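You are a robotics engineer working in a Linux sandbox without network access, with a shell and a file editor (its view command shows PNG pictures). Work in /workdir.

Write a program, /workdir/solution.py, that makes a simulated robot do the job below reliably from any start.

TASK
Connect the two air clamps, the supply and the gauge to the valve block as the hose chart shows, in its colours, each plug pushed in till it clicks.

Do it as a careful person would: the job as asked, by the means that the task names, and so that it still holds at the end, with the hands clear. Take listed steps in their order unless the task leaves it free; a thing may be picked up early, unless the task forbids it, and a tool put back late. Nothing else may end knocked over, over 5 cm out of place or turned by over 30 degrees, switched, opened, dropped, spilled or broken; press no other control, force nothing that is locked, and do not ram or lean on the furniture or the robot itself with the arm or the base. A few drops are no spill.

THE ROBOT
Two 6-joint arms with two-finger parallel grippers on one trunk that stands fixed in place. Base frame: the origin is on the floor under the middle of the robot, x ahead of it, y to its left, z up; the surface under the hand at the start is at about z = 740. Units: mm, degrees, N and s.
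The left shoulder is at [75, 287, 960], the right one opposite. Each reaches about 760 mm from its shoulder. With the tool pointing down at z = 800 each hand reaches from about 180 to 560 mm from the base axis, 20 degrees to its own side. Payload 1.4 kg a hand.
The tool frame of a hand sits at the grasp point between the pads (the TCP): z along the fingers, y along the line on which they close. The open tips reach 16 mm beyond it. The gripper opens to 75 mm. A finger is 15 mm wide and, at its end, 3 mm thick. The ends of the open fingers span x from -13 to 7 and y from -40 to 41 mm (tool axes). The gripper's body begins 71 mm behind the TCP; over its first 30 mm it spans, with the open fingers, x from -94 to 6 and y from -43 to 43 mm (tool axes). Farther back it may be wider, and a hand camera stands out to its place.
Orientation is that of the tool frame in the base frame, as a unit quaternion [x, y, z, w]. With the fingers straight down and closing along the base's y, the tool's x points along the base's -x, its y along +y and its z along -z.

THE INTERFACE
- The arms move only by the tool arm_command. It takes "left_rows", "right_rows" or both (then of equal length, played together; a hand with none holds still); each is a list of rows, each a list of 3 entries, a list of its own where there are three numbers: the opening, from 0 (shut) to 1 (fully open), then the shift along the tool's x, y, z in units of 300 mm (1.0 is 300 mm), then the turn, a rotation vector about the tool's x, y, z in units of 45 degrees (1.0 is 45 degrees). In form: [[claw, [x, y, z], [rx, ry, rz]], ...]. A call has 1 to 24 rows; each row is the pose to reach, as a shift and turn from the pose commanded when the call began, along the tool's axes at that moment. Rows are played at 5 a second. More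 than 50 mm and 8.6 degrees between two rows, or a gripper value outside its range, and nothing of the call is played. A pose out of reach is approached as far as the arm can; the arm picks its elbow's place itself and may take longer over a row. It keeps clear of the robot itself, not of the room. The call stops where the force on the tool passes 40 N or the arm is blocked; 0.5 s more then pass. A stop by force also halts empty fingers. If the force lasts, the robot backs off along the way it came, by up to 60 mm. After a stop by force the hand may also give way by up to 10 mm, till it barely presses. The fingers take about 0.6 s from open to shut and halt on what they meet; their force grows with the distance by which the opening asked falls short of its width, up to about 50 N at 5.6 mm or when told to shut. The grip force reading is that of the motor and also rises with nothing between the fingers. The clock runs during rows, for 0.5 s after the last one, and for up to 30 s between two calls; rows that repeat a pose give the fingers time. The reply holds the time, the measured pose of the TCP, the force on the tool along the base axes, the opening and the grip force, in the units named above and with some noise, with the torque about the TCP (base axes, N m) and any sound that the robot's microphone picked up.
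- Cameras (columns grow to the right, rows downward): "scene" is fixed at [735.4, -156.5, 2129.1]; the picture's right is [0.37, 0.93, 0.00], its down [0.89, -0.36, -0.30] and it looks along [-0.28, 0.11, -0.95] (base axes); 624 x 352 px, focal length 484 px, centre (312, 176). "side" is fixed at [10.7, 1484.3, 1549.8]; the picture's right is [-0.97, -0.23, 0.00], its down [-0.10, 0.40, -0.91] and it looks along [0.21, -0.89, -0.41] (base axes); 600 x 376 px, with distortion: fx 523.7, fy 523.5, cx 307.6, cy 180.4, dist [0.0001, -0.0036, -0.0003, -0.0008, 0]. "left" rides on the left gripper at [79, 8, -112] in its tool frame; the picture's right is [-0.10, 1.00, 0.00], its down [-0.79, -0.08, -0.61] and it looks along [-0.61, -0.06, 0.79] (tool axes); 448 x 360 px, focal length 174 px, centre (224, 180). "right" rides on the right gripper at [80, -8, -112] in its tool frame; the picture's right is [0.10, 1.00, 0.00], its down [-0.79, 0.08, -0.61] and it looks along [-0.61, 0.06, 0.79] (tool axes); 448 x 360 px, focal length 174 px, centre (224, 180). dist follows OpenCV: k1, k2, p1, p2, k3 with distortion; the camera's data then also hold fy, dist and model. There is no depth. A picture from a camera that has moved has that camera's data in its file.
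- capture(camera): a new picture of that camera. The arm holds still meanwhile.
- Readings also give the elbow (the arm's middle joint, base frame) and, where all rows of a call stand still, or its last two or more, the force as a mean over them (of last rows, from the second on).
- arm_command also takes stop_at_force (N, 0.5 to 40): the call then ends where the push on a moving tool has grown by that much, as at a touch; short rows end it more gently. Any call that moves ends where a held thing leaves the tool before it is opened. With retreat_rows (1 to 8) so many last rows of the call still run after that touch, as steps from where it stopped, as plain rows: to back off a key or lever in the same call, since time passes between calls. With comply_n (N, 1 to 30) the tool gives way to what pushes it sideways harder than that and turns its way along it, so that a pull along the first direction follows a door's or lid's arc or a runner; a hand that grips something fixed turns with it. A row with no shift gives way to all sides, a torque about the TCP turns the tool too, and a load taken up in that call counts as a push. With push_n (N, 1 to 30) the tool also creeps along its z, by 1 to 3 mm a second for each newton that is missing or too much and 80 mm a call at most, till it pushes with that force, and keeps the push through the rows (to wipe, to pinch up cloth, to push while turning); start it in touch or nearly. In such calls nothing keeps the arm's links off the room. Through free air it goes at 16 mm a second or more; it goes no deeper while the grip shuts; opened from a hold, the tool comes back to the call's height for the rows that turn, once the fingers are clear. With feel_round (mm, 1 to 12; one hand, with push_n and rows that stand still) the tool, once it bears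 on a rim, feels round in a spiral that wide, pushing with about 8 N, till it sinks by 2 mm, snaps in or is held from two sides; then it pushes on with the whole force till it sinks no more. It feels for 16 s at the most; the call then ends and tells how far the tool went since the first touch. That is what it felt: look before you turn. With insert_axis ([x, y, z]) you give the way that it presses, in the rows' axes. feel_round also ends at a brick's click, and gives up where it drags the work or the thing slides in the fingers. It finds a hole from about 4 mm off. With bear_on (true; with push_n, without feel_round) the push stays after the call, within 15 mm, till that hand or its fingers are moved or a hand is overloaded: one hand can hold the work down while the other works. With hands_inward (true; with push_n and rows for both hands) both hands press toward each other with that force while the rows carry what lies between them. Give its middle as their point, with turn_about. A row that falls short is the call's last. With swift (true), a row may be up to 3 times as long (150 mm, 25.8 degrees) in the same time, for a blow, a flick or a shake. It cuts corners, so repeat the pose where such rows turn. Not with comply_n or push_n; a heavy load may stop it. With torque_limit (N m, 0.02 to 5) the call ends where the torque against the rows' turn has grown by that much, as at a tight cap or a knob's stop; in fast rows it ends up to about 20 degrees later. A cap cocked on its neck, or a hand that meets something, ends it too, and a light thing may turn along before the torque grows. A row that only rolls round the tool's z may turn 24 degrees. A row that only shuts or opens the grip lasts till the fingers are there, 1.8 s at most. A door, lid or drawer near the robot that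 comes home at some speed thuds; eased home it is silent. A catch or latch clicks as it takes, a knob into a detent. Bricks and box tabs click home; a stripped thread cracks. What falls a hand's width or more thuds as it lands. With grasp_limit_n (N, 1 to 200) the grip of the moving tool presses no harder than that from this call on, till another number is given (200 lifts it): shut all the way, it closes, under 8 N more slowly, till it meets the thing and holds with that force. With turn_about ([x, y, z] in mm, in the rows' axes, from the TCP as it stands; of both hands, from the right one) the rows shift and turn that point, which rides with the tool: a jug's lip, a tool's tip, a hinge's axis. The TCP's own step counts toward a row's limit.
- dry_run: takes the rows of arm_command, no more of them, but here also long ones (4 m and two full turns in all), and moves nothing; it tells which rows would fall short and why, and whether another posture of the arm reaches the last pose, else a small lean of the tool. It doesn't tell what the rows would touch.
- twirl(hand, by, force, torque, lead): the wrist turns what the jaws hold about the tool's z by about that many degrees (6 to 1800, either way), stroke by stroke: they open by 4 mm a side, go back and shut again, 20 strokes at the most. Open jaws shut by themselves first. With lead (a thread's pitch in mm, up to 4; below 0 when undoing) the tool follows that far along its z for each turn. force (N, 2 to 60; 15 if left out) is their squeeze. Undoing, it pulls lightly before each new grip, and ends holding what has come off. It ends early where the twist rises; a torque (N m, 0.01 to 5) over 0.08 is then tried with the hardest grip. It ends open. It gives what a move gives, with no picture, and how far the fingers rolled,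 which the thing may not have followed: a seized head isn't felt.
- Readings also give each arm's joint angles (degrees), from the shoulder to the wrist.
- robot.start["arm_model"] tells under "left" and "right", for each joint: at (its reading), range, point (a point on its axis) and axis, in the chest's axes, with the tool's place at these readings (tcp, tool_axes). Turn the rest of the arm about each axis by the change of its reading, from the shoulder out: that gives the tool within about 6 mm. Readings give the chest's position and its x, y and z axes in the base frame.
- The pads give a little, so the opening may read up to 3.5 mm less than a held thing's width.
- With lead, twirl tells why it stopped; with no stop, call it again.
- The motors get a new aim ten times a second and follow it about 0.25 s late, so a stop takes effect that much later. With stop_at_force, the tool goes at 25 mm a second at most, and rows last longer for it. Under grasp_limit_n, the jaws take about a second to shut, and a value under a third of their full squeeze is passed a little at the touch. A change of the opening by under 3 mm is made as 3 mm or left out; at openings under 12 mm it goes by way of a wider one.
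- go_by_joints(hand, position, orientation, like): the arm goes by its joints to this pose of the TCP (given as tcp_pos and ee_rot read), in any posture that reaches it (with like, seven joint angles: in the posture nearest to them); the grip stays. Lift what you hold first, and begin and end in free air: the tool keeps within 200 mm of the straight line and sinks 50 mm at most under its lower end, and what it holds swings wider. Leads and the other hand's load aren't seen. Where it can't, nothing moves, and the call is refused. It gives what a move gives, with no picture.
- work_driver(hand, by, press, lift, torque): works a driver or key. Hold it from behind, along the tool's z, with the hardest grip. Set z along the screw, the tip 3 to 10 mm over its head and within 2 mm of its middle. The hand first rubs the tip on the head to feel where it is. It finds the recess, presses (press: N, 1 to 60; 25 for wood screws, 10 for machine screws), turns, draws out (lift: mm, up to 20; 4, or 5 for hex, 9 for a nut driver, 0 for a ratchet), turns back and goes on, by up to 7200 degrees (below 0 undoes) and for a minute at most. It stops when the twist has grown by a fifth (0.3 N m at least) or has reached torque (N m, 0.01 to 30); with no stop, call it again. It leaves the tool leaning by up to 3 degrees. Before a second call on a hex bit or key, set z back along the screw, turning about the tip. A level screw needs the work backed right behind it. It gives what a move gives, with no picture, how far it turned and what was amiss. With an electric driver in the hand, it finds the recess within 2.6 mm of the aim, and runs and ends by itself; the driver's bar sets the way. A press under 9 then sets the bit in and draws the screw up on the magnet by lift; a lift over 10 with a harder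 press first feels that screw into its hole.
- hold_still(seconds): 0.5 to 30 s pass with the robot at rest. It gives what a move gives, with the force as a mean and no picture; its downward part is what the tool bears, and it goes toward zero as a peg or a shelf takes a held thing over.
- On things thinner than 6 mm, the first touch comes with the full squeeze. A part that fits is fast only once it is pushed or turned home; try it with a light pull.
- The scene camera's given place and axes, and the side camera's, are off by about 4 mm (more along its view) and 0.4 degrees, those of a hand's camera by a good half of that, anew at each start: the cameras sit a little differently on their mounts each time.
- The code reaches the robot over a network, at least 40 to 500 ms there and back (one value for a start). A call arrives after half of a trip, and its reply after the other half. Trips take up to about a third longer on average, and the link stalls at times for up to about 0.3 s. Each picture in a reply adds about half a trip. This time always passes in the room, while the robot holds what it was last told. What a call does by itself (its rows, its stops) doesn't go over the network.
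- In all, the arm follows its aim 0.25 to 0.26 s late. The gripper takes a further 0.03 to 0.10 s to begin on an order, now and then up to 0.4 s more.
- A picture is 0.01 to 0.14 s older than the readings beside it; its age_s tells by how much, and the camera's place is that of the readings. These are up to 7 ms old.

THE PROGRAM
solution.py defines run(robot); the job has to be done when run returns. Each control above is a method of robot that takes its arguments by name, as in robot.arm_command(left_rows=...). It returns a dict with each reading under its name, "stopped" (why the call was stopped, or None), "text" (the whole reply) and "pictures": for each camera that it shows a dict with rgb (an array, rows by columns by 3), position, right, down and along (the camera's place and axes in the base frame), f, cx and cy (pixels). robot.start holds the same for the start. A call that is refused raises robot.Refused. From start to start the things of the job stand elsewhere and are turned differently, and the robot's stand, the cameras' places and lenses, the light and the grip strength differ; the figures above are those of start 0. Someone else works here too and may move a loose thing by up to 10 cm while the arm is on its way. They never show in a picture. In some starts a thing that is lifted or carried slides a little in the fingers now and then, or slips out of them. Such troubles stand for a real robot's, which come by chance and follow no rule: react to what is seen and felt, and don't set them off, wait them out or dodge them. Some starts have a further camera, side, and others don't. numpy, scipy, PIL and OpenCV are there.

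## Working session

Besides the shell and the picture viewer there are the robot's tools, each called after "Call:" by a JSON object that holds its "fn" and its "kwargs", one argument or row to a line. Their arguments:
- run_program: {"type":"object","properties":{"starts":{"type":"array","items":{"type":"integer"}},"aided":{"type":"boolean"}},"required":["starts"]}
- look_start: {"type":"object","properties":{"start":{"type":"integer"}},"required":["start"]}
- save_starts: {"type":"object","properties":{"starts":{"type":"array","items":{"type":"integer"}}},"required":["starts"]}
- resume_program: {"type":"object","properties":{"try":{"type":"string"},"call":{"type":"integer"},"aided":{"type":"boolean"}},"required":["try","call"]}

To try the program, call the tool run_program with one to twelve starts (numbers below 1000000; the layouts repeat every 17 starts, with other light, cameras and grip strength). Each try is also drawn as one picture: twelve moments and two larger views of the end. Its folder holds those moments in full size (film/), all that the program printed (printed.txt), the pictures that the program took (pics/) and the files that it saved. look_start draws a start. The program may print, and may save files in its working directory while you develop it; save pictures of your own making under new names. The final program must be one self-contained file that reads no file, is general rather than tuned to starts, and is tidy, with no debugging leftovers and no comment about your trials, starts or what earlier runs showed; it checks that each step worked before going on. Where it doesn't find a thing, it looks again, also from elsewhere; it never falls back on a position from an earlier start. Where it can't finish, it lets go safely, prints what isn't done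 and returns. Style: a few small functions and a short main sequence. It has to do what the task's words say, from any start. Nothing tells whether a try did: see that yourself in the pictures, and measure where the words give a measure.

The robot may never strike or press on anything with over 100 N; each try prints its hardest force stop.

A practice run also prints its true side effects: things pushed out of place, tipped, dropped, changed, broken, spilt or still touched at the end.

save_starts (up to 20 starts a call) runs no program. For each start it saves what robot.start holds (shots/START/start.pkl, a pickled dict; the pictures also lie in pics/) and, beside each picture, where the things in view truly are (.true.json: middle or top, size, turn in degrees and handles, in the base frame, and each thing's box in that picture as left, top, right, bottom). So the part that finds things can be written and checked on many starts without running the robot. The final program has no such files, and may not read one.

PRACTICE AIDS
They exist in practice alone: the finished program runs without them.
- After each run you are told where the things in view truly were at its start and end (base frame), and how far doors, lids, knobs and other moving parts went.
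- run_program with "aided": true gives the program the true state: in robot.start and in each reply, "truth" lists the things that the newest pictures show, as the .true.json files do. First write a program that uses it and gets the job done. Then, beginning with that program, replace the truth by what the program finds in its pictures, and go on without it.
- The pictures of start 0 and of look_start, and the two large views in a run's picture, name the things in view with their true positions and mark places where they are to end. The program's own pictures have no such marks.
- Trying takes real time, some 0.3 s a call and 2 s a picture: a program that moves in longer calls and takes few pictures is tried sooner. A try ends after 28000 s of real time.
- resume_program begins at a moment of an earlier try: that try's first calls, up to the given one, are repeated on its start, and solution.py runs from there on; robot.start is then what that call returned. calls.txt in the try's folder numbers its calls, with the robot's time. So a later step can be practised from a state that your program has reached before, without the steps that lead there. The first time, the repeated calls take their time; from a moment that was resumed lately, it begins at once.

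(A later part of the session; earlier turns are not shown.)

View /workdir/v.png

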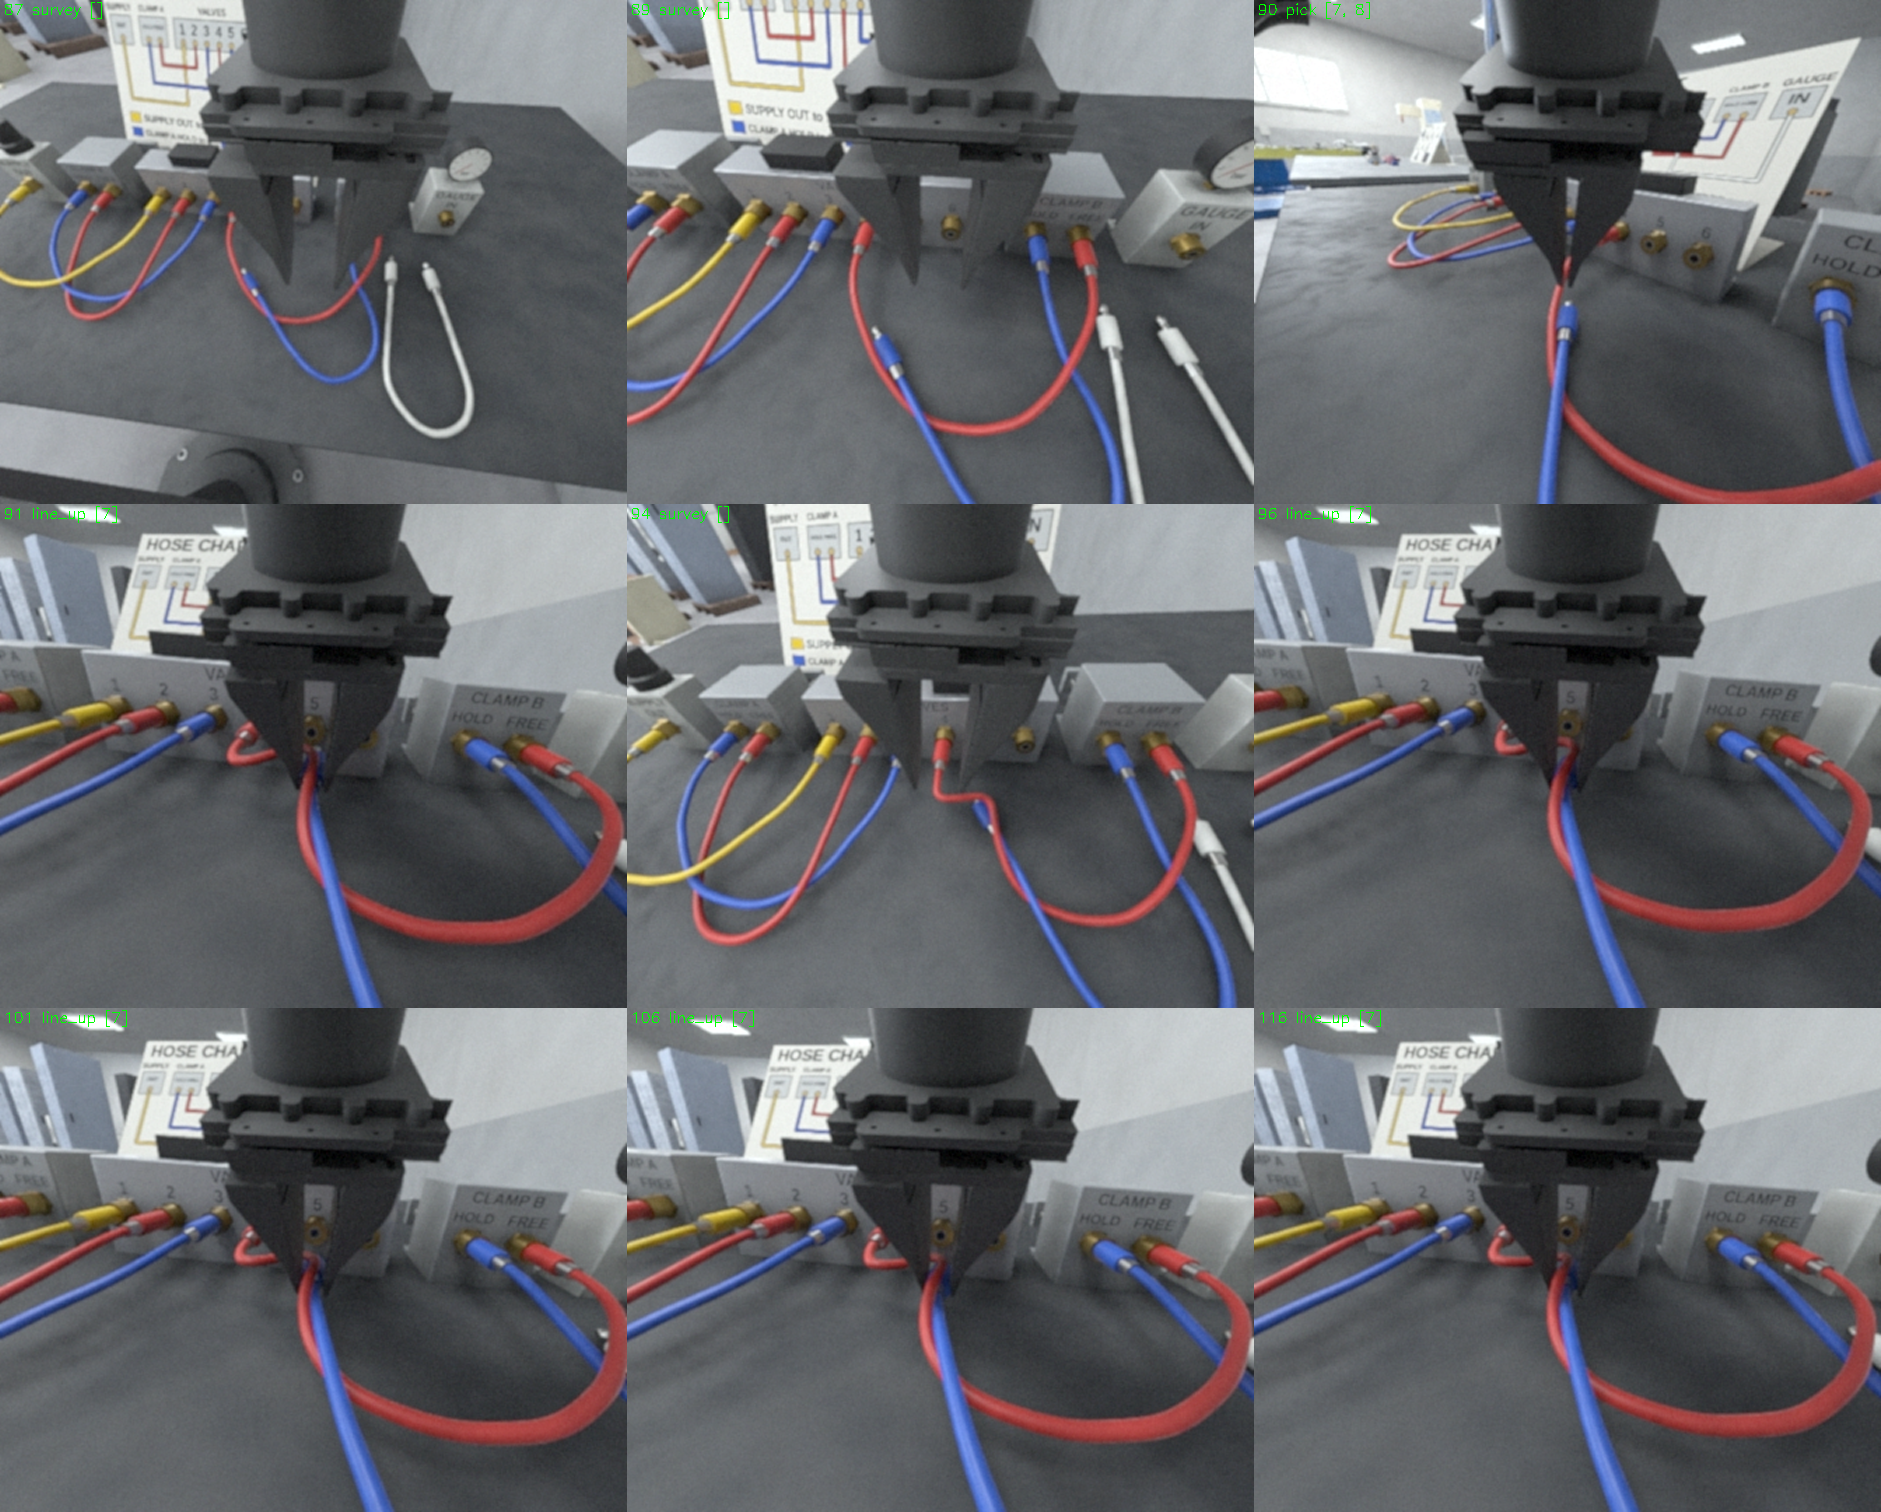

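```bash
cd /workdir; for r in runs/064_start*; do echo "$r $(grep -c 'held None' $r/dbg.txt)"; done | tr '\n' ';'; echo; for s in 136 272 289 306; do echo == $s; awk '/SURVEY right.*4, 5/{f=1} f' runs/064_start$s/dbg.txt | grep -E "CONNECT (blue|red)|SHIFT (blue|red)|pick|insert|held None|aside|  out" | grep -vE "snap|links|blocked|head pan" | cut -c1-110 | head -24; done; grep -E "CONNECT|aside|  out|lane|again" runs/064_start255/dbg.txt | sed -n '/blue \[-114/,$p' | head -30; grep -c "held None" runs/05[89]*/dbg.txt | grep -v ":0"
```

```text
runs/064_start136 0;runs/064_start255 19;runs/064_start272 0;runs/064_start289 8;runs/064_start306 1;runs/064_start92 1;runs/064_start93 0;runs/064_start94 0;runs/064_start95 0;runs/064_start96 0;runs/064_start97 0;runs/064_start98 0;
== 136
[357] CONNECT red [-68 -23] y40 d2 s0.83 -> 6 tilt 30
[364]    aside [ 0  0  0] lean [-0.7 -1.1 -3.1]
[366]   pick (0, 30.0) True [-78.8 -30.6 758.6] [  0.1   0.1  40.2] w13.4 t599
[383]  insert 6 True
[396] CONNECT blue [ -93 -151] y40 d1 s0.90 -> 9 tilt 30
[404]   pick (0, 30.0) True [-104.2 -160.7  758.7] [ 0.0 -0.1 40.1] w13.4 t669
[413]  insert 9 True
[424] CONNECT blue [-119  -69] y41 d5 s0.89 -> 7 tilt 30
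[427]    out [10 -6  0]
[431]    aside [10 -6  0] lean [ 3.7  1.6 -0.5]
[432]   pick (0, 30.0) False [-132.7  -79.7  758.9] [-0.3  1.5 40.7] w9.1 t722
[443] CONNECT blue [-104  -57] y44 d4 s0.64 -> 7 tilt 30
[446]    out [  5 -15   0]
[450]    aside [  5 -15   0] lean [-0.6 -0.3 -5.6]
[452]   pick (0, 30.0) True [-109.3  -73.5  764.2] [ 1.6 -0.2 44.3] w13.4 t757
[483]  insert 7 True
[504]   pick (0, 30.0) True [-119.4 -255.3  760.2] [-0.1  0.1 -0.0] w13.4 t854
[506]  insert 8 False
[522]    out [  0  12   0]
[525]    aside [  0  12   0] lean [ 0.0  0.0  0.0]
[530]   pick (0, 30.0) True [ -94.8 -166.5  760.5] [-0.0 -0.7  5.3] w13.6 t897
[542]  insert 8 True
[561]   pick (0, 30.0) True [-102.2 -276.5  759.5] [  0.1  -0.3 -42.6] w13.4 t952
[570]  insert 11 True
== 272
[362] SHIFT blue [-147  -98] y30 d5 s0.95 to blue [-110   22] y31 d-0 s0.95
[380]   pick (-20, 22) True [-175.5 -117.4  761.9] [-2.2  8.1 30.6] w5.4 t627
[392] CONNECT red [ -28 -127] y3 d1 s0.88 -> 6 tilt 30
[395]    out [-30   9   0]
[400]   pick (0, 30.0) True [ -69.3 -122.2  758.8] [-0.3  0.5  3.6] w13.7 t663
[415]  insert 6 True
[428] CONNECT blue [ -80 -148] y2 d1 s0.87 -> 9 tilt 30
[435]    aside [ 0  0  0] lean [-3.0 -1.9 -0.9]
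[437]   pick (0, 30.0) True [ -96.0 -150.3  758.7] [-0.0  0.5  1.9] w13.3 t730
[446]  insert 9 True
[457] CONNECT blue [-109    0] y51 d2 s0.84 -> 7 tilt 30
[460]    out [ 0 -3  0]
[465]   pick (0, 30.0) True [-114.8  -12.9  760.0] [-0.0  0.1 50.9] w13.7 t781
[487]  insert 7 True
[503]    out [ 0 -3  0]
[508]    aside [ 0  0  0] lean [ 1.1 -0.8 -1.3]
[510]   pick (0, 30.0) True [-121.1 -248.7  758.0] [ 0.0  0.9  1.5] w13.3 t867
[533]  insert 8 False
[549]    out [-25   9   0]
[554]   pick (0, 30.0) True [ -70.5 -104.6  760.0] [-0.1  0.1 -2.8] w13.7 t951
[571]  insert 8 True
[590]   pick (0, 30.0) True [-103.6 -261.9  760.5] [ -0.1  -0.0 -38.5] w13.7 t1019
[599]  insert 11 True
== 289
[671] CONNECT red [-67 -32] y37 d2 s0.84 -> 6 tilt 30
[678]    aside [ 0  0  0] lean [ 2.5  1.4 -2.5]
[680]   pick (0, 30.0) True [-79.0 -39.6 760.4] [  0.0   0.4  37.3] w13.4 t1052
[689]  insert 6 True
[702] CONNECT blue [ -92 -150] y36 d1 s0.94 -> 9 tilt 30
[709]    aside [ 0  0  0] lean [ 1.4  1.3 -2.9]
[711]   pick (0, 30.0) True [-101.8 -158.4  760.8] [-0.2 -0.2 35.7] w13.4 t1110
[734]  insert 9 True
[745] CONNECT blue [-115  -67] y39 d5 s0.88 -> 7 tilt 30
[748]    out [10 -6  0]
[752]    aside [10 -6  0] lean [ 2.0  0.5 -2.8]
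[754]   pick (0, 30.0) True [-121.9  -81.5  762.9] [-0.2  1.2 38.4] w13.6 t1200
[758]   held None w 13.4 ports [] pic 111
[758]  insert 7 False
[770] CONNECT blue [-57 -68] y28 d6 s0.54 -> 7 tilt 30
[778]    aside [ 0  0  0] lean [ 3.1  0.7 -5.1]
[780]   pick (0, 30.0) True [-67.5 -73.9 761.2] [-0.1 -0.4 26.4] w13.4 t1248
[784]   held None w 13.4 ports [7] pic 116
[784]  insert 7 False
[796] CONNECT blue [-62 -68] y23 d-1 s0.45 -> 7 tilt 30
[799]    out [-25  48   0]
[804]    aside [ 0  0  0] lean [-1.9 -3.3 -6.3]
[806]   pick (0, 30.0) True [-93.4 -43.6 761.2] [-3.2 -0.8 24.1] w13.4 t1298
[810]   held None w 13.4 ports [7] pic 121
== 306
[366] CONNECT red [-70 -20] y41 d2 s0.85 -> 6 tilt 30
[374]   pick (0, 30.0) True [-82.1 -30.9 758.7] [-0.2  0.3 40.8] w13.5 t586
[383]  insert 6 True
[396] CONNECT blue [ -92 -151] y36 d1 s0.87 -> 9 tilt 30
[404]   pick (0, 30.0) True [-104.9 -159.6  757.9] [-0.0  0.1 36.2] w13.2 t635
[418]  insert 9 True
[429] CONNECT blue [-116  -66] y40 d5 s0.92 -> 7 tilt 30
[432]    out [10 -6  0]
[435]    aside [10 -6  0] lean [ 0.0  0.0  0.0]
[437]   pick (0, 30.0) False [-124.6  -79.0  763.0] [  0.5   0.7  40.2] w8.7 t694
[448] CONNECT blue [-105  -56] y45 d5 s0.62 -> 7 tilt 30
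[451]    out [  0 -18   0]
[454]    aside [  0 -18   0] lean [ 0.0  0.0  0.0]
[456]   pick (0, 30.0) True [-111.4  -79.5  762.7] [  0.4   0.1  45.1] w13.2 t725
[460]   held None w 13.5 ports [7] pic 81
[460]  insert 7 False
[472] CONNECT blue [-66 -68] y27 d7 s0.79 -> 7 tilt 30
[475]    out [ 10 -18   0]
[480]    aside [ 10 -18   0] lean [ 1.8  9.1  1.2]
[482]   pick (0, 30.0) True [-69.3 -93.9 760.7] [-0.4  1.0 24.5] w13.5 t771
[512]  insert 7 True
[532]    aside [ 0  0  0] lean [ 4.1  0.2  1.1]
[534]   pick (0, 30.0) True [-114.2 -252.3  761.1] [-0.2 -0.1  1.0] w13.2 t864
[548]  insert 8 True
[526] CONNECT blue [-114  -64] y41 d6 s0.85 -> 7 tilt 30
[529]    again blue [-114  -65] y41 d9 s0.85 pic 90
[529]    out [ 5 -6  0]
[533]    aside [ 5 -6  0] lean [ 2.0  1.2 -3.3]
[551] CONNECT blue [-65 -68] y29 d8 s0.63 -> 7 tilt 30
[554]    again blue [-63 -71] y24 d6 s0.63 pic 95
[558]    aside [ 0  0  0] lean [-0.7 -0.4 -3.3]
[576] CONNECT blue [-62 -67] y24 d6 s0.62 -> 7 tilt 30
[579]    again blue [-62 -73] y17 d9 s0.62 pic 100
[579]    out [-45  -6   0]
[583]    aside [ 0  0  0] lean [ 1.7 -0.3 -3.4]
[585]    lane [-35 -24   0]
[601] CONNECT blue [-58 -63] y27 d9 s0.54 -> 7 tilt 30
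[604]    again blue [-58 -64] y26 d8 s0.54 pic 105
[604]    out [-15 -42   0]
[609]    aside [ 0  0  0] lean [-3.8 -3.7 -8.4]
[611]    lane [ -5 -27   0]
[627] CONNECT blue [-68 -66] y29 d9 s0.61 -> 7 tilt 30
[630]    again blue [-68 -67] y27 d10 s0.61 pic 110
[634]    aside [ 0  0  0] lean [ 3.0  1.8  1.4]
[652] CONNECT blue [-66 -69] y23 d6 s0.54 -> 7 tilt 30
[655]    again blue [-66 -67] y27 d6 s0.54 pic 115
[655]    out [-20  48   0]
[660]    lane [-25 -24   0]
[676] CONNECT blue [-65 -65] y30 d10 s0.57 -> 7 tilt 30
[679]    again blue [-65 -66] y28 d9 s0.57 pic 120
[679]    out [-25 -33   0]
[684]    lane [-15 -27   0]
[700] CONNECT blue [-67 -66] y29 d9 s0.62 -> 7 tilt 30
[703]    again blue [-67 -67] y28 d11 s0.62 pic 125
runs/058_start51/dbg.txt:1
runs/058_start53/dbg.txt:1
runs/058_start57/dbg.txt:1
runs/058_start58/dbg.txt:2
runs/058_start60/dbg.txt:1
runs/059_start66/dbg.txt:1
runs/059_start68/dbg.txt:1
runs/059_start74/dbg.txt:1
runs/059_start77/dbg.txt:1
```

```bash
cd /workdir && cat mk.sh && wc -l src/*.py && cat src/core.py
```

```text
#!/bin/bash
cd /workdir; cat $(for f in "$@"; do echo src/$f.py; done) > solution.py; python3 -m py_compile solution.py
  338 src/core.py
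  102 src/dbg.py
   22 src/e1.py
   19 src/e10.py
   42 src/e11.py
    9 src/e12.py
   15 src/e2.py
   40 src/e3.py
   20 src/e4.py
   31 src/e5.py
   20 src/e6.py
   19 src/e7.py
   22 src/e8.py
   25 src/e9.py
  427 src/job.py
  236 src/plan.py
  245 src/plug.py
   22 src/r1.py
   19 src/sab.py
 1673 total
"""Connects both air clamps, the supply and the gauge to the valve block, as the hose chart shows.

The hand cameras find the row of ports, the plugs and the hoses. Plug by plug, an arm surveys its side, clears the way,
takes the plug, lines it up by sight, feels for the bore and pushes till it clicks. The next survey checks the result.
Places are in mm in the row's frame: the origin lies under the middle of the ports' mouths and x points into them.
"""
import functools
import itertools
import re
from dataclasses import dataclass, replace

import cv2
import numpy as np
from scipy import ndimage as ndi
from scipy.optimize import least_squares
from scipy.spatial.transform import Rotation as Rot

# The ports from left to right, and the hose chart: a colour and two ports for each hose.
TABLE_Z, PORT_Z = 740.0, 785.3
PORT_Y = np.array([346, 242, 198, 110, 66, 22, -22, -66, -110, -198, -242, -346.0])
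PORTS = np.array([[0, y, PORT_Z] for y in PORT_Y])
PORT_NAMES = ["SUPPLY OUT", "A HOLD", "A FREE", *(f"valve {k}" for k in range(1, 7)), "B HOLD", "B FREE", "GAUGE IN"]
CHART = [("red", 2, 4), ("blue", 1, 5), ("yellow", 0, 3), ("red", 6, 10), ("blue", 7, 9), ("white", 8, 11)]
COLOUR = {port: colour for colour, *ports in CHART for port in ports}
OTHER_END = {port: sum(ports) - port for _, *ports in CHART for port in ports}
SPAN = np.array([PORT_Y[OTHER_END[port]] - y for port, y in enumerate(PORT_Y)])

# The order of the ports. One red end goes first, which parts the red hoses; a wide loop goes before the one within it.
STAGES = [{10}, {1, 5}, {2, 4}, {0, 3}, {6}, {7, 9}, {8, 11}]
STAGE = {port: k for k, ports in enumerate(STAGES) for port in ports}
ROUNDS, STEPS = 3, 16

# A plug's lengths from the middle of its sleeve, its radii, and the hose.
NOSE, SLEEVE, FERRULE, SLEEVE_R, FERRULE_R = 28.0, 14.0, 24.0, 7.5, 4.75
HOSE_R, HOSE_LENGTH = 3.0, 375.0
REST_Z = TABLE_Z + SLEEVE_R
CROSSWISE = 72.0

# The hand: its forward leans, the wrist's limit, the fingers' gaps, and the way from a held sleeve to the TCP.
TILT, TILTS, WRIST_BEND = 30.0, (30, 38, 22, 10, 0, 45), 79.0
OPEN_GAP, LIGHT_GAP, SHUT_GAP = 26.0, 14.0, 2.0
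GRIP = np.array([-14, 0, 10.0])

AHEAD, LEFT, UP = np.eye(3)
norm = np.linalg.norm


def turn(vector):
    return Rot.from_rotvec(vector, degrees=True).as_matrix()


def turn_of(matrix):
    return Rot.from_matrix(matrix).as_rotvec(degrees=True)


def grid(*axes):
    return np.stack(np.meshgrid(*axes, indexing="ij"), -1).reshape(-1, len(axes))


def tool_axes(yaw, tilt):
    """Fingers down, leaning forward by tilt, heading yaw."""
    return turn([0, 0, yaw]) @ turn([0, 180 - tilt, 0])


# Seeing the ports and moving the arms

class View:
    """A colour-balanced picture and the pose of its camera."""

    def __init__(self, picture):
        rgb = picture["rgb"].astype(np.float32)
        total = rgb.sum(2) + 1
        grey = (np.ptp(rgb, axis=2) < 0.12 * total) & (total > 90) & (total < 600)
        self.rgb = rgb / (3 * np.median(rgb[grey] / total[grey, None], axis=0))
        self.place = np.array(picture["position"], float)
        self.axes = np.array([picture["right"], picture["down"], picture["along"]], float).T
        self.f = picture["f"]
        self.centre = np.array([picture["cx"], picture["cy"]]) - 0.5

    def project(self, points):
        local = (np.asarray(points) - self.place) @ self.axes
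        return local[..., :2] / np.maximum(local[..., 2:], 1) * self.f + self.centre

    def at_height(self, pixels, z):
        flat = (np.asarray(pixels, float) - self.centre) / self.f
        rays = flat @ self.axes[:, :2].T + self.axes[:, 2]
        return self.place + rays * (z - self.place[2]) / np.minimum(rays[..., 2:], -0.01)


def find_bores(view):
    """Pixel centres of dark spots that are ringed by brass."""
    r, g, b = cv2.GaussianBlur(view.rgb, (0, 0), 0.6).transpose(2, 0, 1)
    brass = np.clip(np.minimum(r - b, 3 * (g - b)) * (r > 0.98 * g) / (r + 15), 0, 0.55)

    def around(image, radius):
        image = cv2.GaussianBlur(image, (0, 0), radius / 6)
        shifts = [np.float32([[1, 0, radius * np.cos(a)], [0, 1, radius * np.sin(a)]])
                  for a in np.arange(12) * np.pi / 6]
        return np.sort([cv2.warpAffine(image, s, image.shape[::-1]) for s in shifts], axis=0)

    radii = (3, 3.8, 4.8, 6, 7.5, 9.5)
    scores = np.array([around(brass, k)[1] * np.clip(
        1 - cv2.GaussianBlur(r, (0, 0), k / 5) / (around(r, k)[2] + 1), 0, 1) for k in radii])
    best, bores = scores.max(0), []
    for v, u in zip(*np.nonzero((best == ndi.maximum_filter(best, 9)) & (best > 0.07))):
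        radius = radii[scores[:, v, u].argmax()]
        k = int(1.2 * radius) + 1
        if min(u, v) < k or u + k >= r.shape[1] or v + k >= r.shape[0]:
            continue
        vs, us = np.mgrid[v - k:v + k + 1, u - k:u + k + 1]
        patch, centre = view.rgb[vs, us, 0], np.array([u, v], float)
        for _ in range(4):
            d = np.hypot(us - centre[0], vs - centre[1]) / radius
            ring, dark = np.median(patch[abs(d - 1) < 0.2]), patch[d < 0.5].min()
            weight = np.clip(0.8 * ring + 0.2 * dark - patch, 0, 0.6 * abs(ring - dark))
            weight = weight * np.clip((0.8 - d) * radius + 0.5, 0, 1) + 1e-6
            centre = np.array([(weight * us).sum(), (weight * vs).sum()]) / weight.sum()
        bores.append(centre)
    return np.array(bores).reshape(-1, 2)


def match_row(bores):
    """Pairs (port, pixel) if the bores show the row's spacing unmistakably."""
    bores = bores[np.argsort(-bores[:, 0])]
    found = set()
    for picks in itertools.combinations(range(len(bores)), 3):
        if min(np.diff(picks)) < 2 or picks[2] - picks[0] < len(bores) - 4:
            continue
        (u0, v0), _, (u2, v2) = bores[list(picks)]
        us = bores[list(picks), 0]
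        for ports in itertools.combinations(range(len(PORT_Y)), 3):
            y = PORT_Y[list(ports)]
            a, b, c = np.linalg.lstsq(np.c_[y, np.ones(3), -us * y], us, rcond=None)[0]
            u = (a * PORT_Y + b) / (c * PORT_Y + 1)
            gaps = norm(np.c_[u, v0 + (u - u0) * (v2 - v0) / (u2 - u0)][:, None] - bores, axis=2)
            if abs(c) < 1.5e-3:
                found.add(tuple((k, gaps[k].argmin()) for k in np.nonzero(gaps.min(1) < 1.2)[0]))
    ranked = sorted(found, key=len, reverse=True)
    if not ranked or len(ranked[0]) < 7:
        return []
    if any(len(k) >= len(ranked[0]) and not set(k) & set(ranked[0]) for k in ranked):
        return []
    return [(port, bores[i]) for port, i in ranked[0]]


class Row:
    """Kalman estimate of the row of ports (x, y, yaw) and of the errors in both arms' readings.

    An arm's errors are six joint offsets, a shift of the tool, and a slack that changes as it moves.
    """

    ARM_SIGMA = np.array([0.7, 1.2, 1.5, 3, 1.2, 2.5, 5, 4, 5, 1.3, 1.3, 1.3, 0.3, 0.6, 0.3])

    def __init__(self):
        self.state = np.r_[500.0, np.zeros(32)]
        self.cov = np.diag(np.r_[200, 200, 6, self.ARM_SIGMA, self.ARM_SIGMA] ** 2)
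        self.filled = set()

    def forget_slack(self, own, travel):
        keep, slack = np.exp(-travel / 150), np.arange(own.stop - 6, own.stop)
        self.state[slack] *= keep
        self.cov[slack] *= keep
        self.cov[:, slack] *= keep
        self.cov[slack, slack] += (1 - keep ** 2) * self.ARM_SIGMA[-6:] ** 2

    def update(self, predict, pairs):
        """Takes in the pairs (port, pixel) that agree with predict(state) and returns their ports."""
        whiten = np.linalg.inv(np.linalg.cholesky(self.cov))
        while pairs:
            ports, pixels = [k for k, _ in pairs], np.array([pixel for _, pixel in pairs])
            fit = least_squares(lambda x: np.r_[whiten @ (x - self.state), (predict(x)[ports] - pixels).ravel() / 0.25],
                                self.state, method="lm")
            miss = norm(fit.fun[len(fit.x):].reshape(-1, 2), axis=1)
            if miss.max() < 2.5 and norm(fit.fun[:len(fit.x)]) < 6:
                self.state, self.cov = fit.x, np.linalg.inv(fit.jac.T @ fit.jac)
                return ports
            del pairs[miss.argmax()]
        return []


class Arm:
    """One soft-jointed arm. Its poses are true ones in the row's frame, unless they are called read."""

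    STIFFNESS = np.array([80, 80, 80, 10, 10, 10.0])
    FRICTION, BACKLASH = np.array([0.4, 1.3, 1.0]), 0.35
    WIDE, NARROW = np.array([[0.72, 1.8, 1.45, 1.35, 1.3, 1.0], [0.2, 0.85, 0.6, 0.6, 0.5, 0.4]])

    def __init__(self, robot, side, row):
        self.robot, self.side, self.row, self.reply = robot, side, row, robot.start
        self.sign, self.own = (1, slice(3, 18)) if side == "left" else (-1, slice(18, 33))
        model = robot.start["arm_model"][side]
        self.used = np.any(model["axis"], axis=1)
        self.joints = [np.array(model[key])[self.used] for key in ("axis", "point", "at")]
        self.tool = np.array(model["tcp"]), np.array(model["tool_axes"]).T
        self.gap, self.oriented, self.clicked, self.sides = OPEN_GAP, False, False, np.zeros(3)
        self.take(robot.start)
        self.aim = self.looked = self.reading

    def take(self, reply):
        self.reply, self.angles = reply, np.array(reply[f"{self.side}_joint angles"])[self.used]
        self.reading = np.array(reply[f"{self.side}_tcp_pos"]), Rot.from_quat(reply[f"{self.side}_ee_rot"]).as_matrix()
        self.width = reply[f"{self.side}_finger_gap"]
        self.jacobian = self.chain(self.angles)[2]

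    def chain(self, angles):
        """Read tool place, tool axes and Jacobian (per degree) at these joint angles."""
        R, t, lines = np.eye(3), np.zeros(3), []
        for axis, point, at, angle in zip(*self.joints, angles):
            axis, point = R @ axis, R @ point + t
            step = turn(axis * (angle - at))
            R, t = step @ R, step @ (t - point) + point
            lines.append((axis, point))
        tcp = R @ self.tool[0] + t
        jacobian = np.array([np.r_[np.radians(np.cross(axis, tcp - point)), axis] for axis, point in lines]).T
        return tcp + self.reply["chest position"], R @ self.tool[1], jacobian

    def correction(self, state):
        """The shift and the turn that take the read pose of the tool to the true one."""
        (p, R), own, back = self.reading, state[self.own], turn(-state[2] * UP)
        error = self.jacobian @ own[:6] + np.r_[R @ own[6:9], 0, 0, 0] + own[9:]
        return back @ (p + error[:3] - np.r_[state[:2], 0]), back @ turn(error[3:]), back

    def pose(self):
        p, twist, _ = self.correction(self.row.state)
        return p, twist @ self.reading[1]

    def as_read(self, p, R):
        here, twist, back = self.correction(self.row.state)
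        return self.reading[0] + (p - here) @ back, twist.T @ R

    def rows(self, poses):
        p, R = self.aim
        rows = [[self.gap / 75, list(R.T @ (q - p) / 300), list(turn_of(R.T @ S) / 45)] for q, S in poses]
        return {f"{self.side}_rows": rows}

    def reaches(self, *poses):
        reply = self.robot.dry_run(**self.rows([self.as_read(*pose) for pose in poses]))
        return not re.search(r"row \d+:", reply["text"])

    def look(self):
        """Takes a picture, refines the estimate by the bores in it and corrects its pose."""
        return self.register(self.robot.capture(camera=self.side)["pictures"][self.side])

    def register(self, picture):
        view, row, (tcp, R) = View(picture), self.row, self.reading
        place, axes = view.place, view.axes
        row.forget_slack(self.own, 20 + norm(tcp - self.looked[0]) + 3 * norm(turn_of(R @ self.looked[1].T)))
        self.looked = tcp, R

        def predict(state):
            p, twist, _ = self.correction(state)
            view.place, view.axes = p + twist @ (place - tcp), twist @ axes
            return view.project(PORTS)

        bores, pairs = find_bores(view), []
        if not self.oriented:
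            pairs = match_row(bores)
        elif len(bores):
            gaps = norm(predict(row.state)[:, None] - bores, axis=2)
            depth = (PORTS - view.place) @ view.axes[:, 2]
            pairs = [(k, bores[gaps[k].argmin()]) for k in range(len(gaps))
                     if depth[k] > 50 and gaps[k].min() * depth[k] / view.f < (4 if k in row.filled else 14)]
        view.ports = row.update(predict, pairs)
        self.oriented |= len(view.ports) > 5
        predict(row.state)
        view.tool, view.gap = self.pose(), self.width
        return view

    def play(self, poses, stride=42):
        """Plays read poses in as many rows and calls as it takes. Tells whether it got through."""
        steps, (p0, R0) = [], self.aim
        for p, R in poses:
            twist = turn_of(R @ R0.T)
            n = int(1 + max(norm(p - p0) / stride, norm(twist) / 8.4))
            steps += [(p0 + (p - p0) * k / n, turn(twist * k / n) @ R0) for k in range(1, n + 1)]
            p0, R0 = p, R
        for part in np.array_split(np.arange(len(steps)), (len(steps) + 23) // 24):
            self.take(self.robot.arm_command(**self.rows(steps[part[0]:part[-1] + 1])))
            halted = self.reply["stopped"] or "out of reach" in self.reply["text"]
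            self.aim = self.reading if halted else steps[part[-1]]
            self.clicked |= bool(re.search(r"heard:.*(snap|click)", self.reply["text"]))
            if halted:
                return False
        return True

    def move(self, *poses, stride=42):
        """Goes through the poses and comes to rest."""
        return self.play([self.as_read(*pose) for pose in poses + poses[-1:]], stride)

    def bent(self, pose, offset):
        """A read pose near the present one, with the joints turned on by these offsets."""
        (p, R), (tcp, axes, _), (q, S, _) = pose, self.chain(self.angles), self.chain(self.angles + offset)
        return p + q - tcp, S @ axes.T @ R

    def strain(self, places, R, offsets, forces=0.0):
        """Plays one row for each place. On top, the joints are told these offsets and, for the held plug to push
        ahead with these forces, as much more as they bend under them."""
        J, ahead = self.jacobian, turn(self.row.state[2] * UP)[:, 0]
        give = np.degrees(np.degrees(J[:3].T @ ahead) + J[3:].T @ np.cross(-GRIP, ahead)) / self.STIFFNESS / 1000
        offsets = offsets + np.multiply.outer(forces, give)
        return self.play([self.bent(self.as_read(place, R), offset) for place, offset in zip(places, offsets)], 49)

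    def creep(self, tip, goal):
        """Brings a point of the tool to a near goal by the three big joints, allowing for friction and backlash."""
        (p, R), J = self.pose(), self.jacobian[:, :3]
        levers = J[:3] + np.radians(np.cross(J[3:].T, self.reading[1] @ tip)).T
        steps = np.linalg.solve(levers, turn(self.row.state[2] * UP) @ (goal - p - R @ tip))
        sides = np.where(abs(steps) > [0.12, 0.3, 0.3], np.sign(steps), self.sides)
        idle = self.BACKLASH * (sides - self.sides) * [0.5, 0, 0]
        ramp = np.outer([0.25, 0.5, 0.75, 1, 1], steps * (steps * sides > 0))
        offsets = self.FRICTION * (sides - self.sides) + idle + ramp
        self.row.state[self.own][9:12] -= J[:3] @ idle
        self.sides = sides
        self.play([self.bent(self.aim, np.r_[offset, 0, 0, 0]) for offset in offsets], 49)

    def dither(self, count, swings):
        """Joint offsets that swing to loosen the friction (1 is wide, 0 narrow) and hardly move the tool aside."""
        signs, rows = grid([1], *[[1, -1]] * 5), np.arange(count)
        signs = signs[norm(signs * self.WIDE @ self.jacobian[1:3].T, axis=1).argmin()]
        sides = (-1) ** (rows // 2) * (rows < count - 1)
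        return sides[:, None] * signs * (self.NARROW + np.multiply.outer(swings, self.WIDE - self.NARROW))

    def glide(self, places, counts, R, swings=(0.8, 0.3)):
        """Goes from place to place in so many rows each with a dying wobble, so that friction holds no joint back."""
        path = np.concatenate([np.linspace(p, q, n + 1)[1:] for p, q, n in zip(places, places[1:], counts)])
        dying = np.interp(np.arange(len(path)) // 2, [0, (len(path) - 3) / 2], swings)
        self.strain(path, R, self.dither(len(path), dying))

    def wobble(self, p, R):
        """Settles at a pose. Later moves count from where the tool has come to rest, which makes up for its sag."""
        self.glide([p, p], [19], R, (1, 0))
        self.sides = np.zeros(3)
        if norm(self.aim[0] - self.reading[0]) < 22:
            self.aim = self.reading

    def grip(self, gap):
        self.gap = gap
        self.play([self.aim] * 2)
```

```bash
cd /workdir && cat src/plug.py
```

```text
# Seeing the plugs and the hoses

@dataclass(eq=False)
class Plug:
    """A plug's colour, the middle of its sleeve, and its axes (x towards the nose)."""

    colour: str
    centre: np.ndarray
    axes: np.ndarray
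    score: float = 1.0
    port: int = None
    mate: "Plug" = None

    def at(self, along, aside=0.0, up=0.0):
        return self.centre + np.stack(np.broadcast_arrays(along, aside, up), -1) @ self.axes.T

    def reversed(self, along):
        """The plug turned end for end about a point on its axis."""
        return replace(self, centre=self.at(2 * along), axes=self.axes * [-1, -1, 1])

    @property
    def yaw(self):
        return np.degrees(np.arctan2(self.axes[1, 0], self.axes[0, 0]))

    @property
    def dip(self):
        return -np.degrees(np.arcsin(self.axes[2, 0]))

    @property
    def lowest(self):
        """How high its lowest point is over the table."""
        return self.at([NOSE - 1, SLEEVE, -SLEEVE], 0, [-4, -SLEEVE_R, -SLEEVE_R])[:, 2].min() - TABLE_Z

    @property
    def raised(self):
        return self.lowest > 15


def sample(image, pixels):
    return ndi.map_coordinates(image, np.moveaxis(pixels[..., ::-1], -1, 0), order=1)


@functools.lru_cache(16)
def tint(view, colour):
    """How strongly each pixel shows a hose colour."""
    rgb = cv2.GaussianBlur(view.rgb, (0, 0), 0.5)
    r, g, b = rgb.transpose(2, 0, 1)
    if colour == "white":
        size = int(28 * view.f / max(view.place[2] - TABLE_Z, 120))
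        return ndi.white_tophat(rgb.min(2), size)
    return {"red": r - g - abs(g - b), "blue": b - (r + g) / 2, "yellow": np.minimum(r, g) - b}[colour]


@functools.lru_cache(16)
def cover(view, colour):
    """The share of each pixel that a hose or sleeve of this colour covers."""
    image = tint(view, colour)
    floor = 0.55 * np.median(view.rgb[:150]) * (2 if colour in ("white", "yellow") else 1)
    return np.clip(image / np.maximum(0.8 * ndi.maximum_filter(image, 7), floor), 0, 1)


def in_sight(view, points):
    """Which points are in the picture and not behind the fingers."""
    (tcp, R), pixels = view.tool, view.project(points)
    eye, ends = (view.place - tcp) @ R, (points - tcp) @ R
    _, y, z = np.moveaxis(eye + (ends - eye) * (eye[0] / np.maximum(eye[0] - ends[..., :1], 1)), -1, 0)
    aside = abs(y) - view.gap / 2
    covered = (z < -45) | (z < 18) & (aside > -2) & (aside < 4 + 0.5 * (16 - z))
    return ~covered & (abs(pixels - view.centre) < view.centre - 1).all(-1)


def find_plugs(view, colour, spots, dip=0.0):
    """Plugs that dip so at any of the spots: a thick sleeve, then a steel ferrule, then the hose."""
    image, steel = cover(view, colour), colour != "white"
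    disc = grid([-3, 3], [-3, 3], [2])
    spots = spots[sample(image, view.project(spots[:, None] + disc)).min(1) > 0.55]
    yaws = np.arange(-127.5, 128, 7.5)
    headings = turn(np.outer(yaws, UP)) @ turn(dip * LEFT)
    along = headings[:, :, 0]
    aside = np.cross(along, (view.place - spots)[:, None])
    aside /= norm(aside, axis=2, keepdims=True)
    frames = np.stack([along + 0 * aside, aside, np.cross(aside, along)], 2)

    def seen(*axes):
        return sample(image, view.project(spots[:, None, None] + grid(*axes) @ frames)).mean(2)

    scores = (seen([-11, -6, 0, 6, 11], [-5, 0, 5], [6]) ** 2 * np.minimum(1, 0.2 + seen([-30, -36, -42], [0], [3]))
              * (1 - 0.6 * seen([-9, 0, 9], [-11, 11], [0])) * (1 - 0.6 * seen([-22, -28], [-7.5, 7.5], [0]))
              * (1 - 0.7 * seen([24, 34], [-6, 6], [2])) * (1 - 0.5 * seen([38], [0], [2]))
              * (1 - steel * seen([-21, -18], [-2, 2], [4.5])) * np.where(abs(yaws) > 105, 0.6, 1))
    plugs = []
    for k in np.argsort(-scores.max(1)):
        if scores[k].max() > 0.22 and all(norm(spots[k] - plug.centre) > 13 for plug in plugs):
            plugs.append(Plug(colour, spots[k], headings[scores[k].argmax()], scores[k].max()))
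    return plugs


def outline(eye, collar):
    """Points, tangents and inner points of the coloured outline, in the plug's own axes."""
    x = np.array([1.0, 0, 0])
    angles = np.arange(28) * np.pi / 14
    ring = np.c_[0 * angles, np.cos(angles), np.sin(angles)]
    parts = []
    for end in (-1, 1):
        points = end * SLEEVE * x + SLEEVE_R * ring
        facing = ((eye - points) * ring).sum(1) > 0
        keep = facing != (end * eye[0] > SLEEVE)
        parts.append((points[keep], np.cross(x, ring)[keep], 0 * points[keep]))
    middle, reach = np.arctan2(eye[2], eye[1]), np.hypot(eye[1], eye[2])
    for radius, places in ((SLEEVE_R, np.linspace(-12, 12, 9)), (HOSE_R, np.linspace(-40, -31, 4))):
        for sign in (-1, 1):
            angle = middle + sign * np.arccos(min(1, radius / reach))
            inner = np.outer(places, x)
            parts.append((inner + radius * np.array([0, np.cos(angle), np.sin(angle)]), 0 * inner + x, inner))
    points, tangents, inner = map(np.concatenate, zip(*parts))
    rays = points[:, None] + np.linspace(0.01, 0.4, 40)[:, None] * (eye - points)[:, None]
    along, off = rays[..., 0], norm(rays[..., 1:], axis=2)
    hidden = ((along < -SLEEVE) & (along > -FERRULE - 10) & (off < FERRULE_R + 0.5)).any(1) & (points[:, 0] > -FERRULE)
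    parts = [(points[~hidden], tangents[~hidden], inner[~hidden])]
    if collar and eye[0] < -3 * FERRULE:
        near = ring[ring @ eye > 0.6 * reach]
        parts.append((FERRULE_R * near - SLEEVE * x, np.cross(x, near), SLEEVE_R * near - SLEEVE * x))
    return tuple(map(np.concatenate, zip(*parts)))


def find_edges(view, plug, slip, span):
    """The plug's outline points and, up to span pixels from where they show, the edges, their normals and weights."""
    points, tangents, inner = outline((view.place - plug.centre) @ plug.axes, plug.colour != "white")
    pixels, ahead, inside = (view.project(plug.at(*q.T)) + slip for q in (points, points + tangents, inner))
    normals = (ahead - pixels)[:, ::-1] * [1, -1]
    normals *= (np.sign(((inside - pixels) * normals).sum(1)) / (norm(normals, axis=1) + 1e-9))[:, None]
    image, offsets = tint(view, plug.colour), np.arange(-span, span + 0.05, 0.1)
    line = pixels[:, None] + offsets[:, None] * normals[:, None]
    rise = sample(image, line + 0.7 * normals[:, None]) - sample(image, line - 0.7 * normals[:, None])
    best, strength = (rise * np.exp(-0.4 * (offsets / span) ** 2)).argmax(1), rise.max(1)
    weight = np.clip(strength / (0.5 * max(np.percentile(strength, 70), 0.04 * np.ptp(image)) + 3), 0, 1)
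    return points, line[np.arange(len(line)), best], normals, weight


def fit_plug(views, guess, sigma, spans=(5, 3, 2, 1.5), start=0.0, grounded=False):
    """Refines a plug on its outline (sigma: along, aside, up, dip, yaw); the score is the share of it seen.

    Blur may swell the outline, and views after the first may be off by a few pixels.
    A grounded plug is taken to touch the table, within sigma.
    """
    state = np.r_[start, np.zeros(3 + 2 * len(views))]

    def posed(state):
        plug = Plug(guess.colour, guess.at(*state[:3]), guess.axes @ turn([0, *state[3:5]]))
        return plug, np.r_[0, 0, state[6:]].reshape(-1, 2)

    def misses(state):
        plug, slips = posed(state)
        return np.concatenate([((view.project(plug.centre + points @ plug.axes.T) + slip - edges) * normals).sum(1)
                               for view, slip, (points, edges, normals, _) in zip(views, slips, found)]) + state[5]

    def residual(state):
        miss, prior = misses(state) / (0.25 * span), state[:6] / np.r_[sigma, 0.3]
        if grounded:
            prior[2] = posed(state)[0].lowest / sigma[2]
        return np.r_[prior, state[6:] / 1.2, weights * np.sign(miss) * np.sqrt(np.log1p(miss ** 2))]

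    for span in spans:
        plug, slips = posed(state)
        found = [find_edges(view, plug, slip, span) for view, slip in zip(views, slips)]
        weights = np.concatenate([weight for *_, weight in found])
        state = least_squares(residual, state, method="lm", xtol=1e-3, ftol=1e-3).x
    plug = posed(state)[0]
    plug.score = np.mean((abs(misses(state)) < 0.7) & (weights > 0.5))
    return plug


def find_again(view, plug):
    """The plug's pose as a close view corrects it, or None if it no longer lies there."""
    spots = plug.at(*grid(np.arange(-15, 16, 1.5), np.arange(-7.5, 8, 1.5)).T)
    seen = find_plugs(view, plug.colour, spots, plug.dip)
    near = [other for other in seen if other.axes[:, 0] @ plug.axes[:, 0] > 0.9]
    sigma, spans = np.array([3, 3, 4 if plug.raised else 1.2, 4, 5]), (5, 3, 2, 1.5, 1.5)
    fits = [fit_plug([view], guess, sigma, spans, grounded=not plug.raised) for guess in near[:1] + [plug]]
    found = max(fits, key=lambda fit: fit.score)
    if found.score < 0.5 and not near:
        return None
    return replace(plug, centre=found.at(0.5 * (plug.centre - found.centre) @ found.axes[:, 0]), axes=found.axes)


def find_hose(views, plug, along, reach):
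    """The plug as if it lay in line with the piece of its hose that is so far along its axis, or None if none shows."""
    asides, twists, rises = grid(np.arange(-reach, reach + 1), np.linspace(-2, 2, 17) * reach, np.arange(0, 28, 4)).T
    axes, pinches = turn(np.outer(plug.yaw + twists, UP)), plug.at(along - 8, asides)
    pieces = pinches[:, None] + np.linspace(-20, 20, 9)[:, None] * axes[:, None, :, 0]
    pieces[..., 2] = max(plug.centre[2] + along / 8, TABLE_Z + HOSE_R) + rises[:, None]
    shown = np.mean([np.where(in_sight(view, pieces), sample(cover(view, plug.colour), view.project(pieces)), 0.3)
                     for view in views], axis=(0, 2))
    k = np.argmax(shown - 0.1 * (asides / reach) ** 2 - 0.03 * (twists / reach) ** 2 - rises / 300)
    centre = np.r_[(pinches[k] + (8 - along) * axes[k, :, 0])[:2], plug.centre[2]]
    return replace(plug, centre=centre, axes=axes[k], score=shown[k]) if shown[k] > 0.33 else None


def trace(view, plug, length=HOSE_LENGTH / 2, beam=300):
    """The likeliest ways from a plug so far along its hose, best first: paths, last headings and costs."""
    image, steps = cover(view, plug.colour), int(length / 6)
    starts, bends = grid(np.arange(-4, 4.1, 1), np.arange(-12, 12.1, 4)), np.arange(-20, 20.1, 4)
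    paths, yaws = plug.at(-FERRULE, starts[:, :1]), plug.yaw + 180 + starts[:, 1]
    costs, last = ((starts / [4, 12]) ** 2).sum(1), np.zeros(len(starts))
    stride, rise = length / steps, paths[0, 0, 2] - TABLE_Z - HOSE_R
    for k in range(1, steps + 1):
        old, new = np.divmod(np.arange(len(paths) * len(bends)), len(bends))
        costs = costs[old] + (bends[new] / 30) ** 2 + ((bends[new] - last[old]) / 16) ** 2
        yaws, last = yaws[old] + bends[new], bends[new]
        points = paths[old, -1] + stride * np.c_[np.cos(np.radians(yaws)), np.sin(np.radians(yaws)), 0 * yaws]
        points[:, 2] = TABLE_Z + HOSE_R + rise * np.exp(-(k * stride / 165) ** 2)
        costs += np.where(in_sight(view, points), 1 - sample(image, view.project(points)), 0.25)
        order = np.argsort(costs)
        cells = np.round(np.c_[points[order, :2] / 2, yaws[order] / 8]) @ [1e6, 1e3, 1]
        keep = order[np.sort(np.unique(cells, return_index=True)[1])[:beam]]
        paths = np.concatenate([paths[old[keep]], points[keep, None]], 1)
        yaws, last, costs = yaws[keep], last[keep], costs[keep]
    return paths, np.radians(yaws), costs


def far_handles(views, plug):
    """Pieces of the far half of a plug's hose, the farthest first: the other plug as if in line, and how far along it."""
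    path = trace(views[0], plug, 312)[0][0]
    for k in range(50, 30, -3):
        (x, y, _), along = path[k + 2] - path[k - 2], 6 * k - HOSE_LENGTH - FERRULE + 8
        axes = turn(np.degrees(np.arctan2(y, x)) * UP)
        guess = Plug(plug.colour, np.r_[path[k, :2], REST_Z] + (8 - along) * axes[:, 0], axes)
        if piece := find_hose(views[:1], guess, along, 8):
            yield piece, along


def link_costs(view, plugs):
    """For each two plugs of one colour, how badly a hose of the known length between them fits the picture."""
    halves, links = [], np.zeros((len(plugs), len(plugs)))
    for plug in plugs:
        paths, yaws, costs = trace(view, plug)
        halves.append((view.at_height(view.project(paths[:, -1]), TABLE_Z + HOSE_R) @ [1, 1j, 0], yaws, costs))
    for i, j in itertools.combinations(range(len(plugs)), 2):
        (p, a, cost_p), (q, b, cost_q) = halves[i], halves[j]
        gap = (q - p[:, None]) * np.exp(-1j * a)[:, None]
        misfit = (gap.real / 7) ** 2 + (gap.imag / 4) ** 2 + (1 + np.cos(b - a[:, None])) / 0.04
        links[i, j] = links[j, i] = min(40, (cost_p[:, None] + cost_q + misfit).min())
    return links
```

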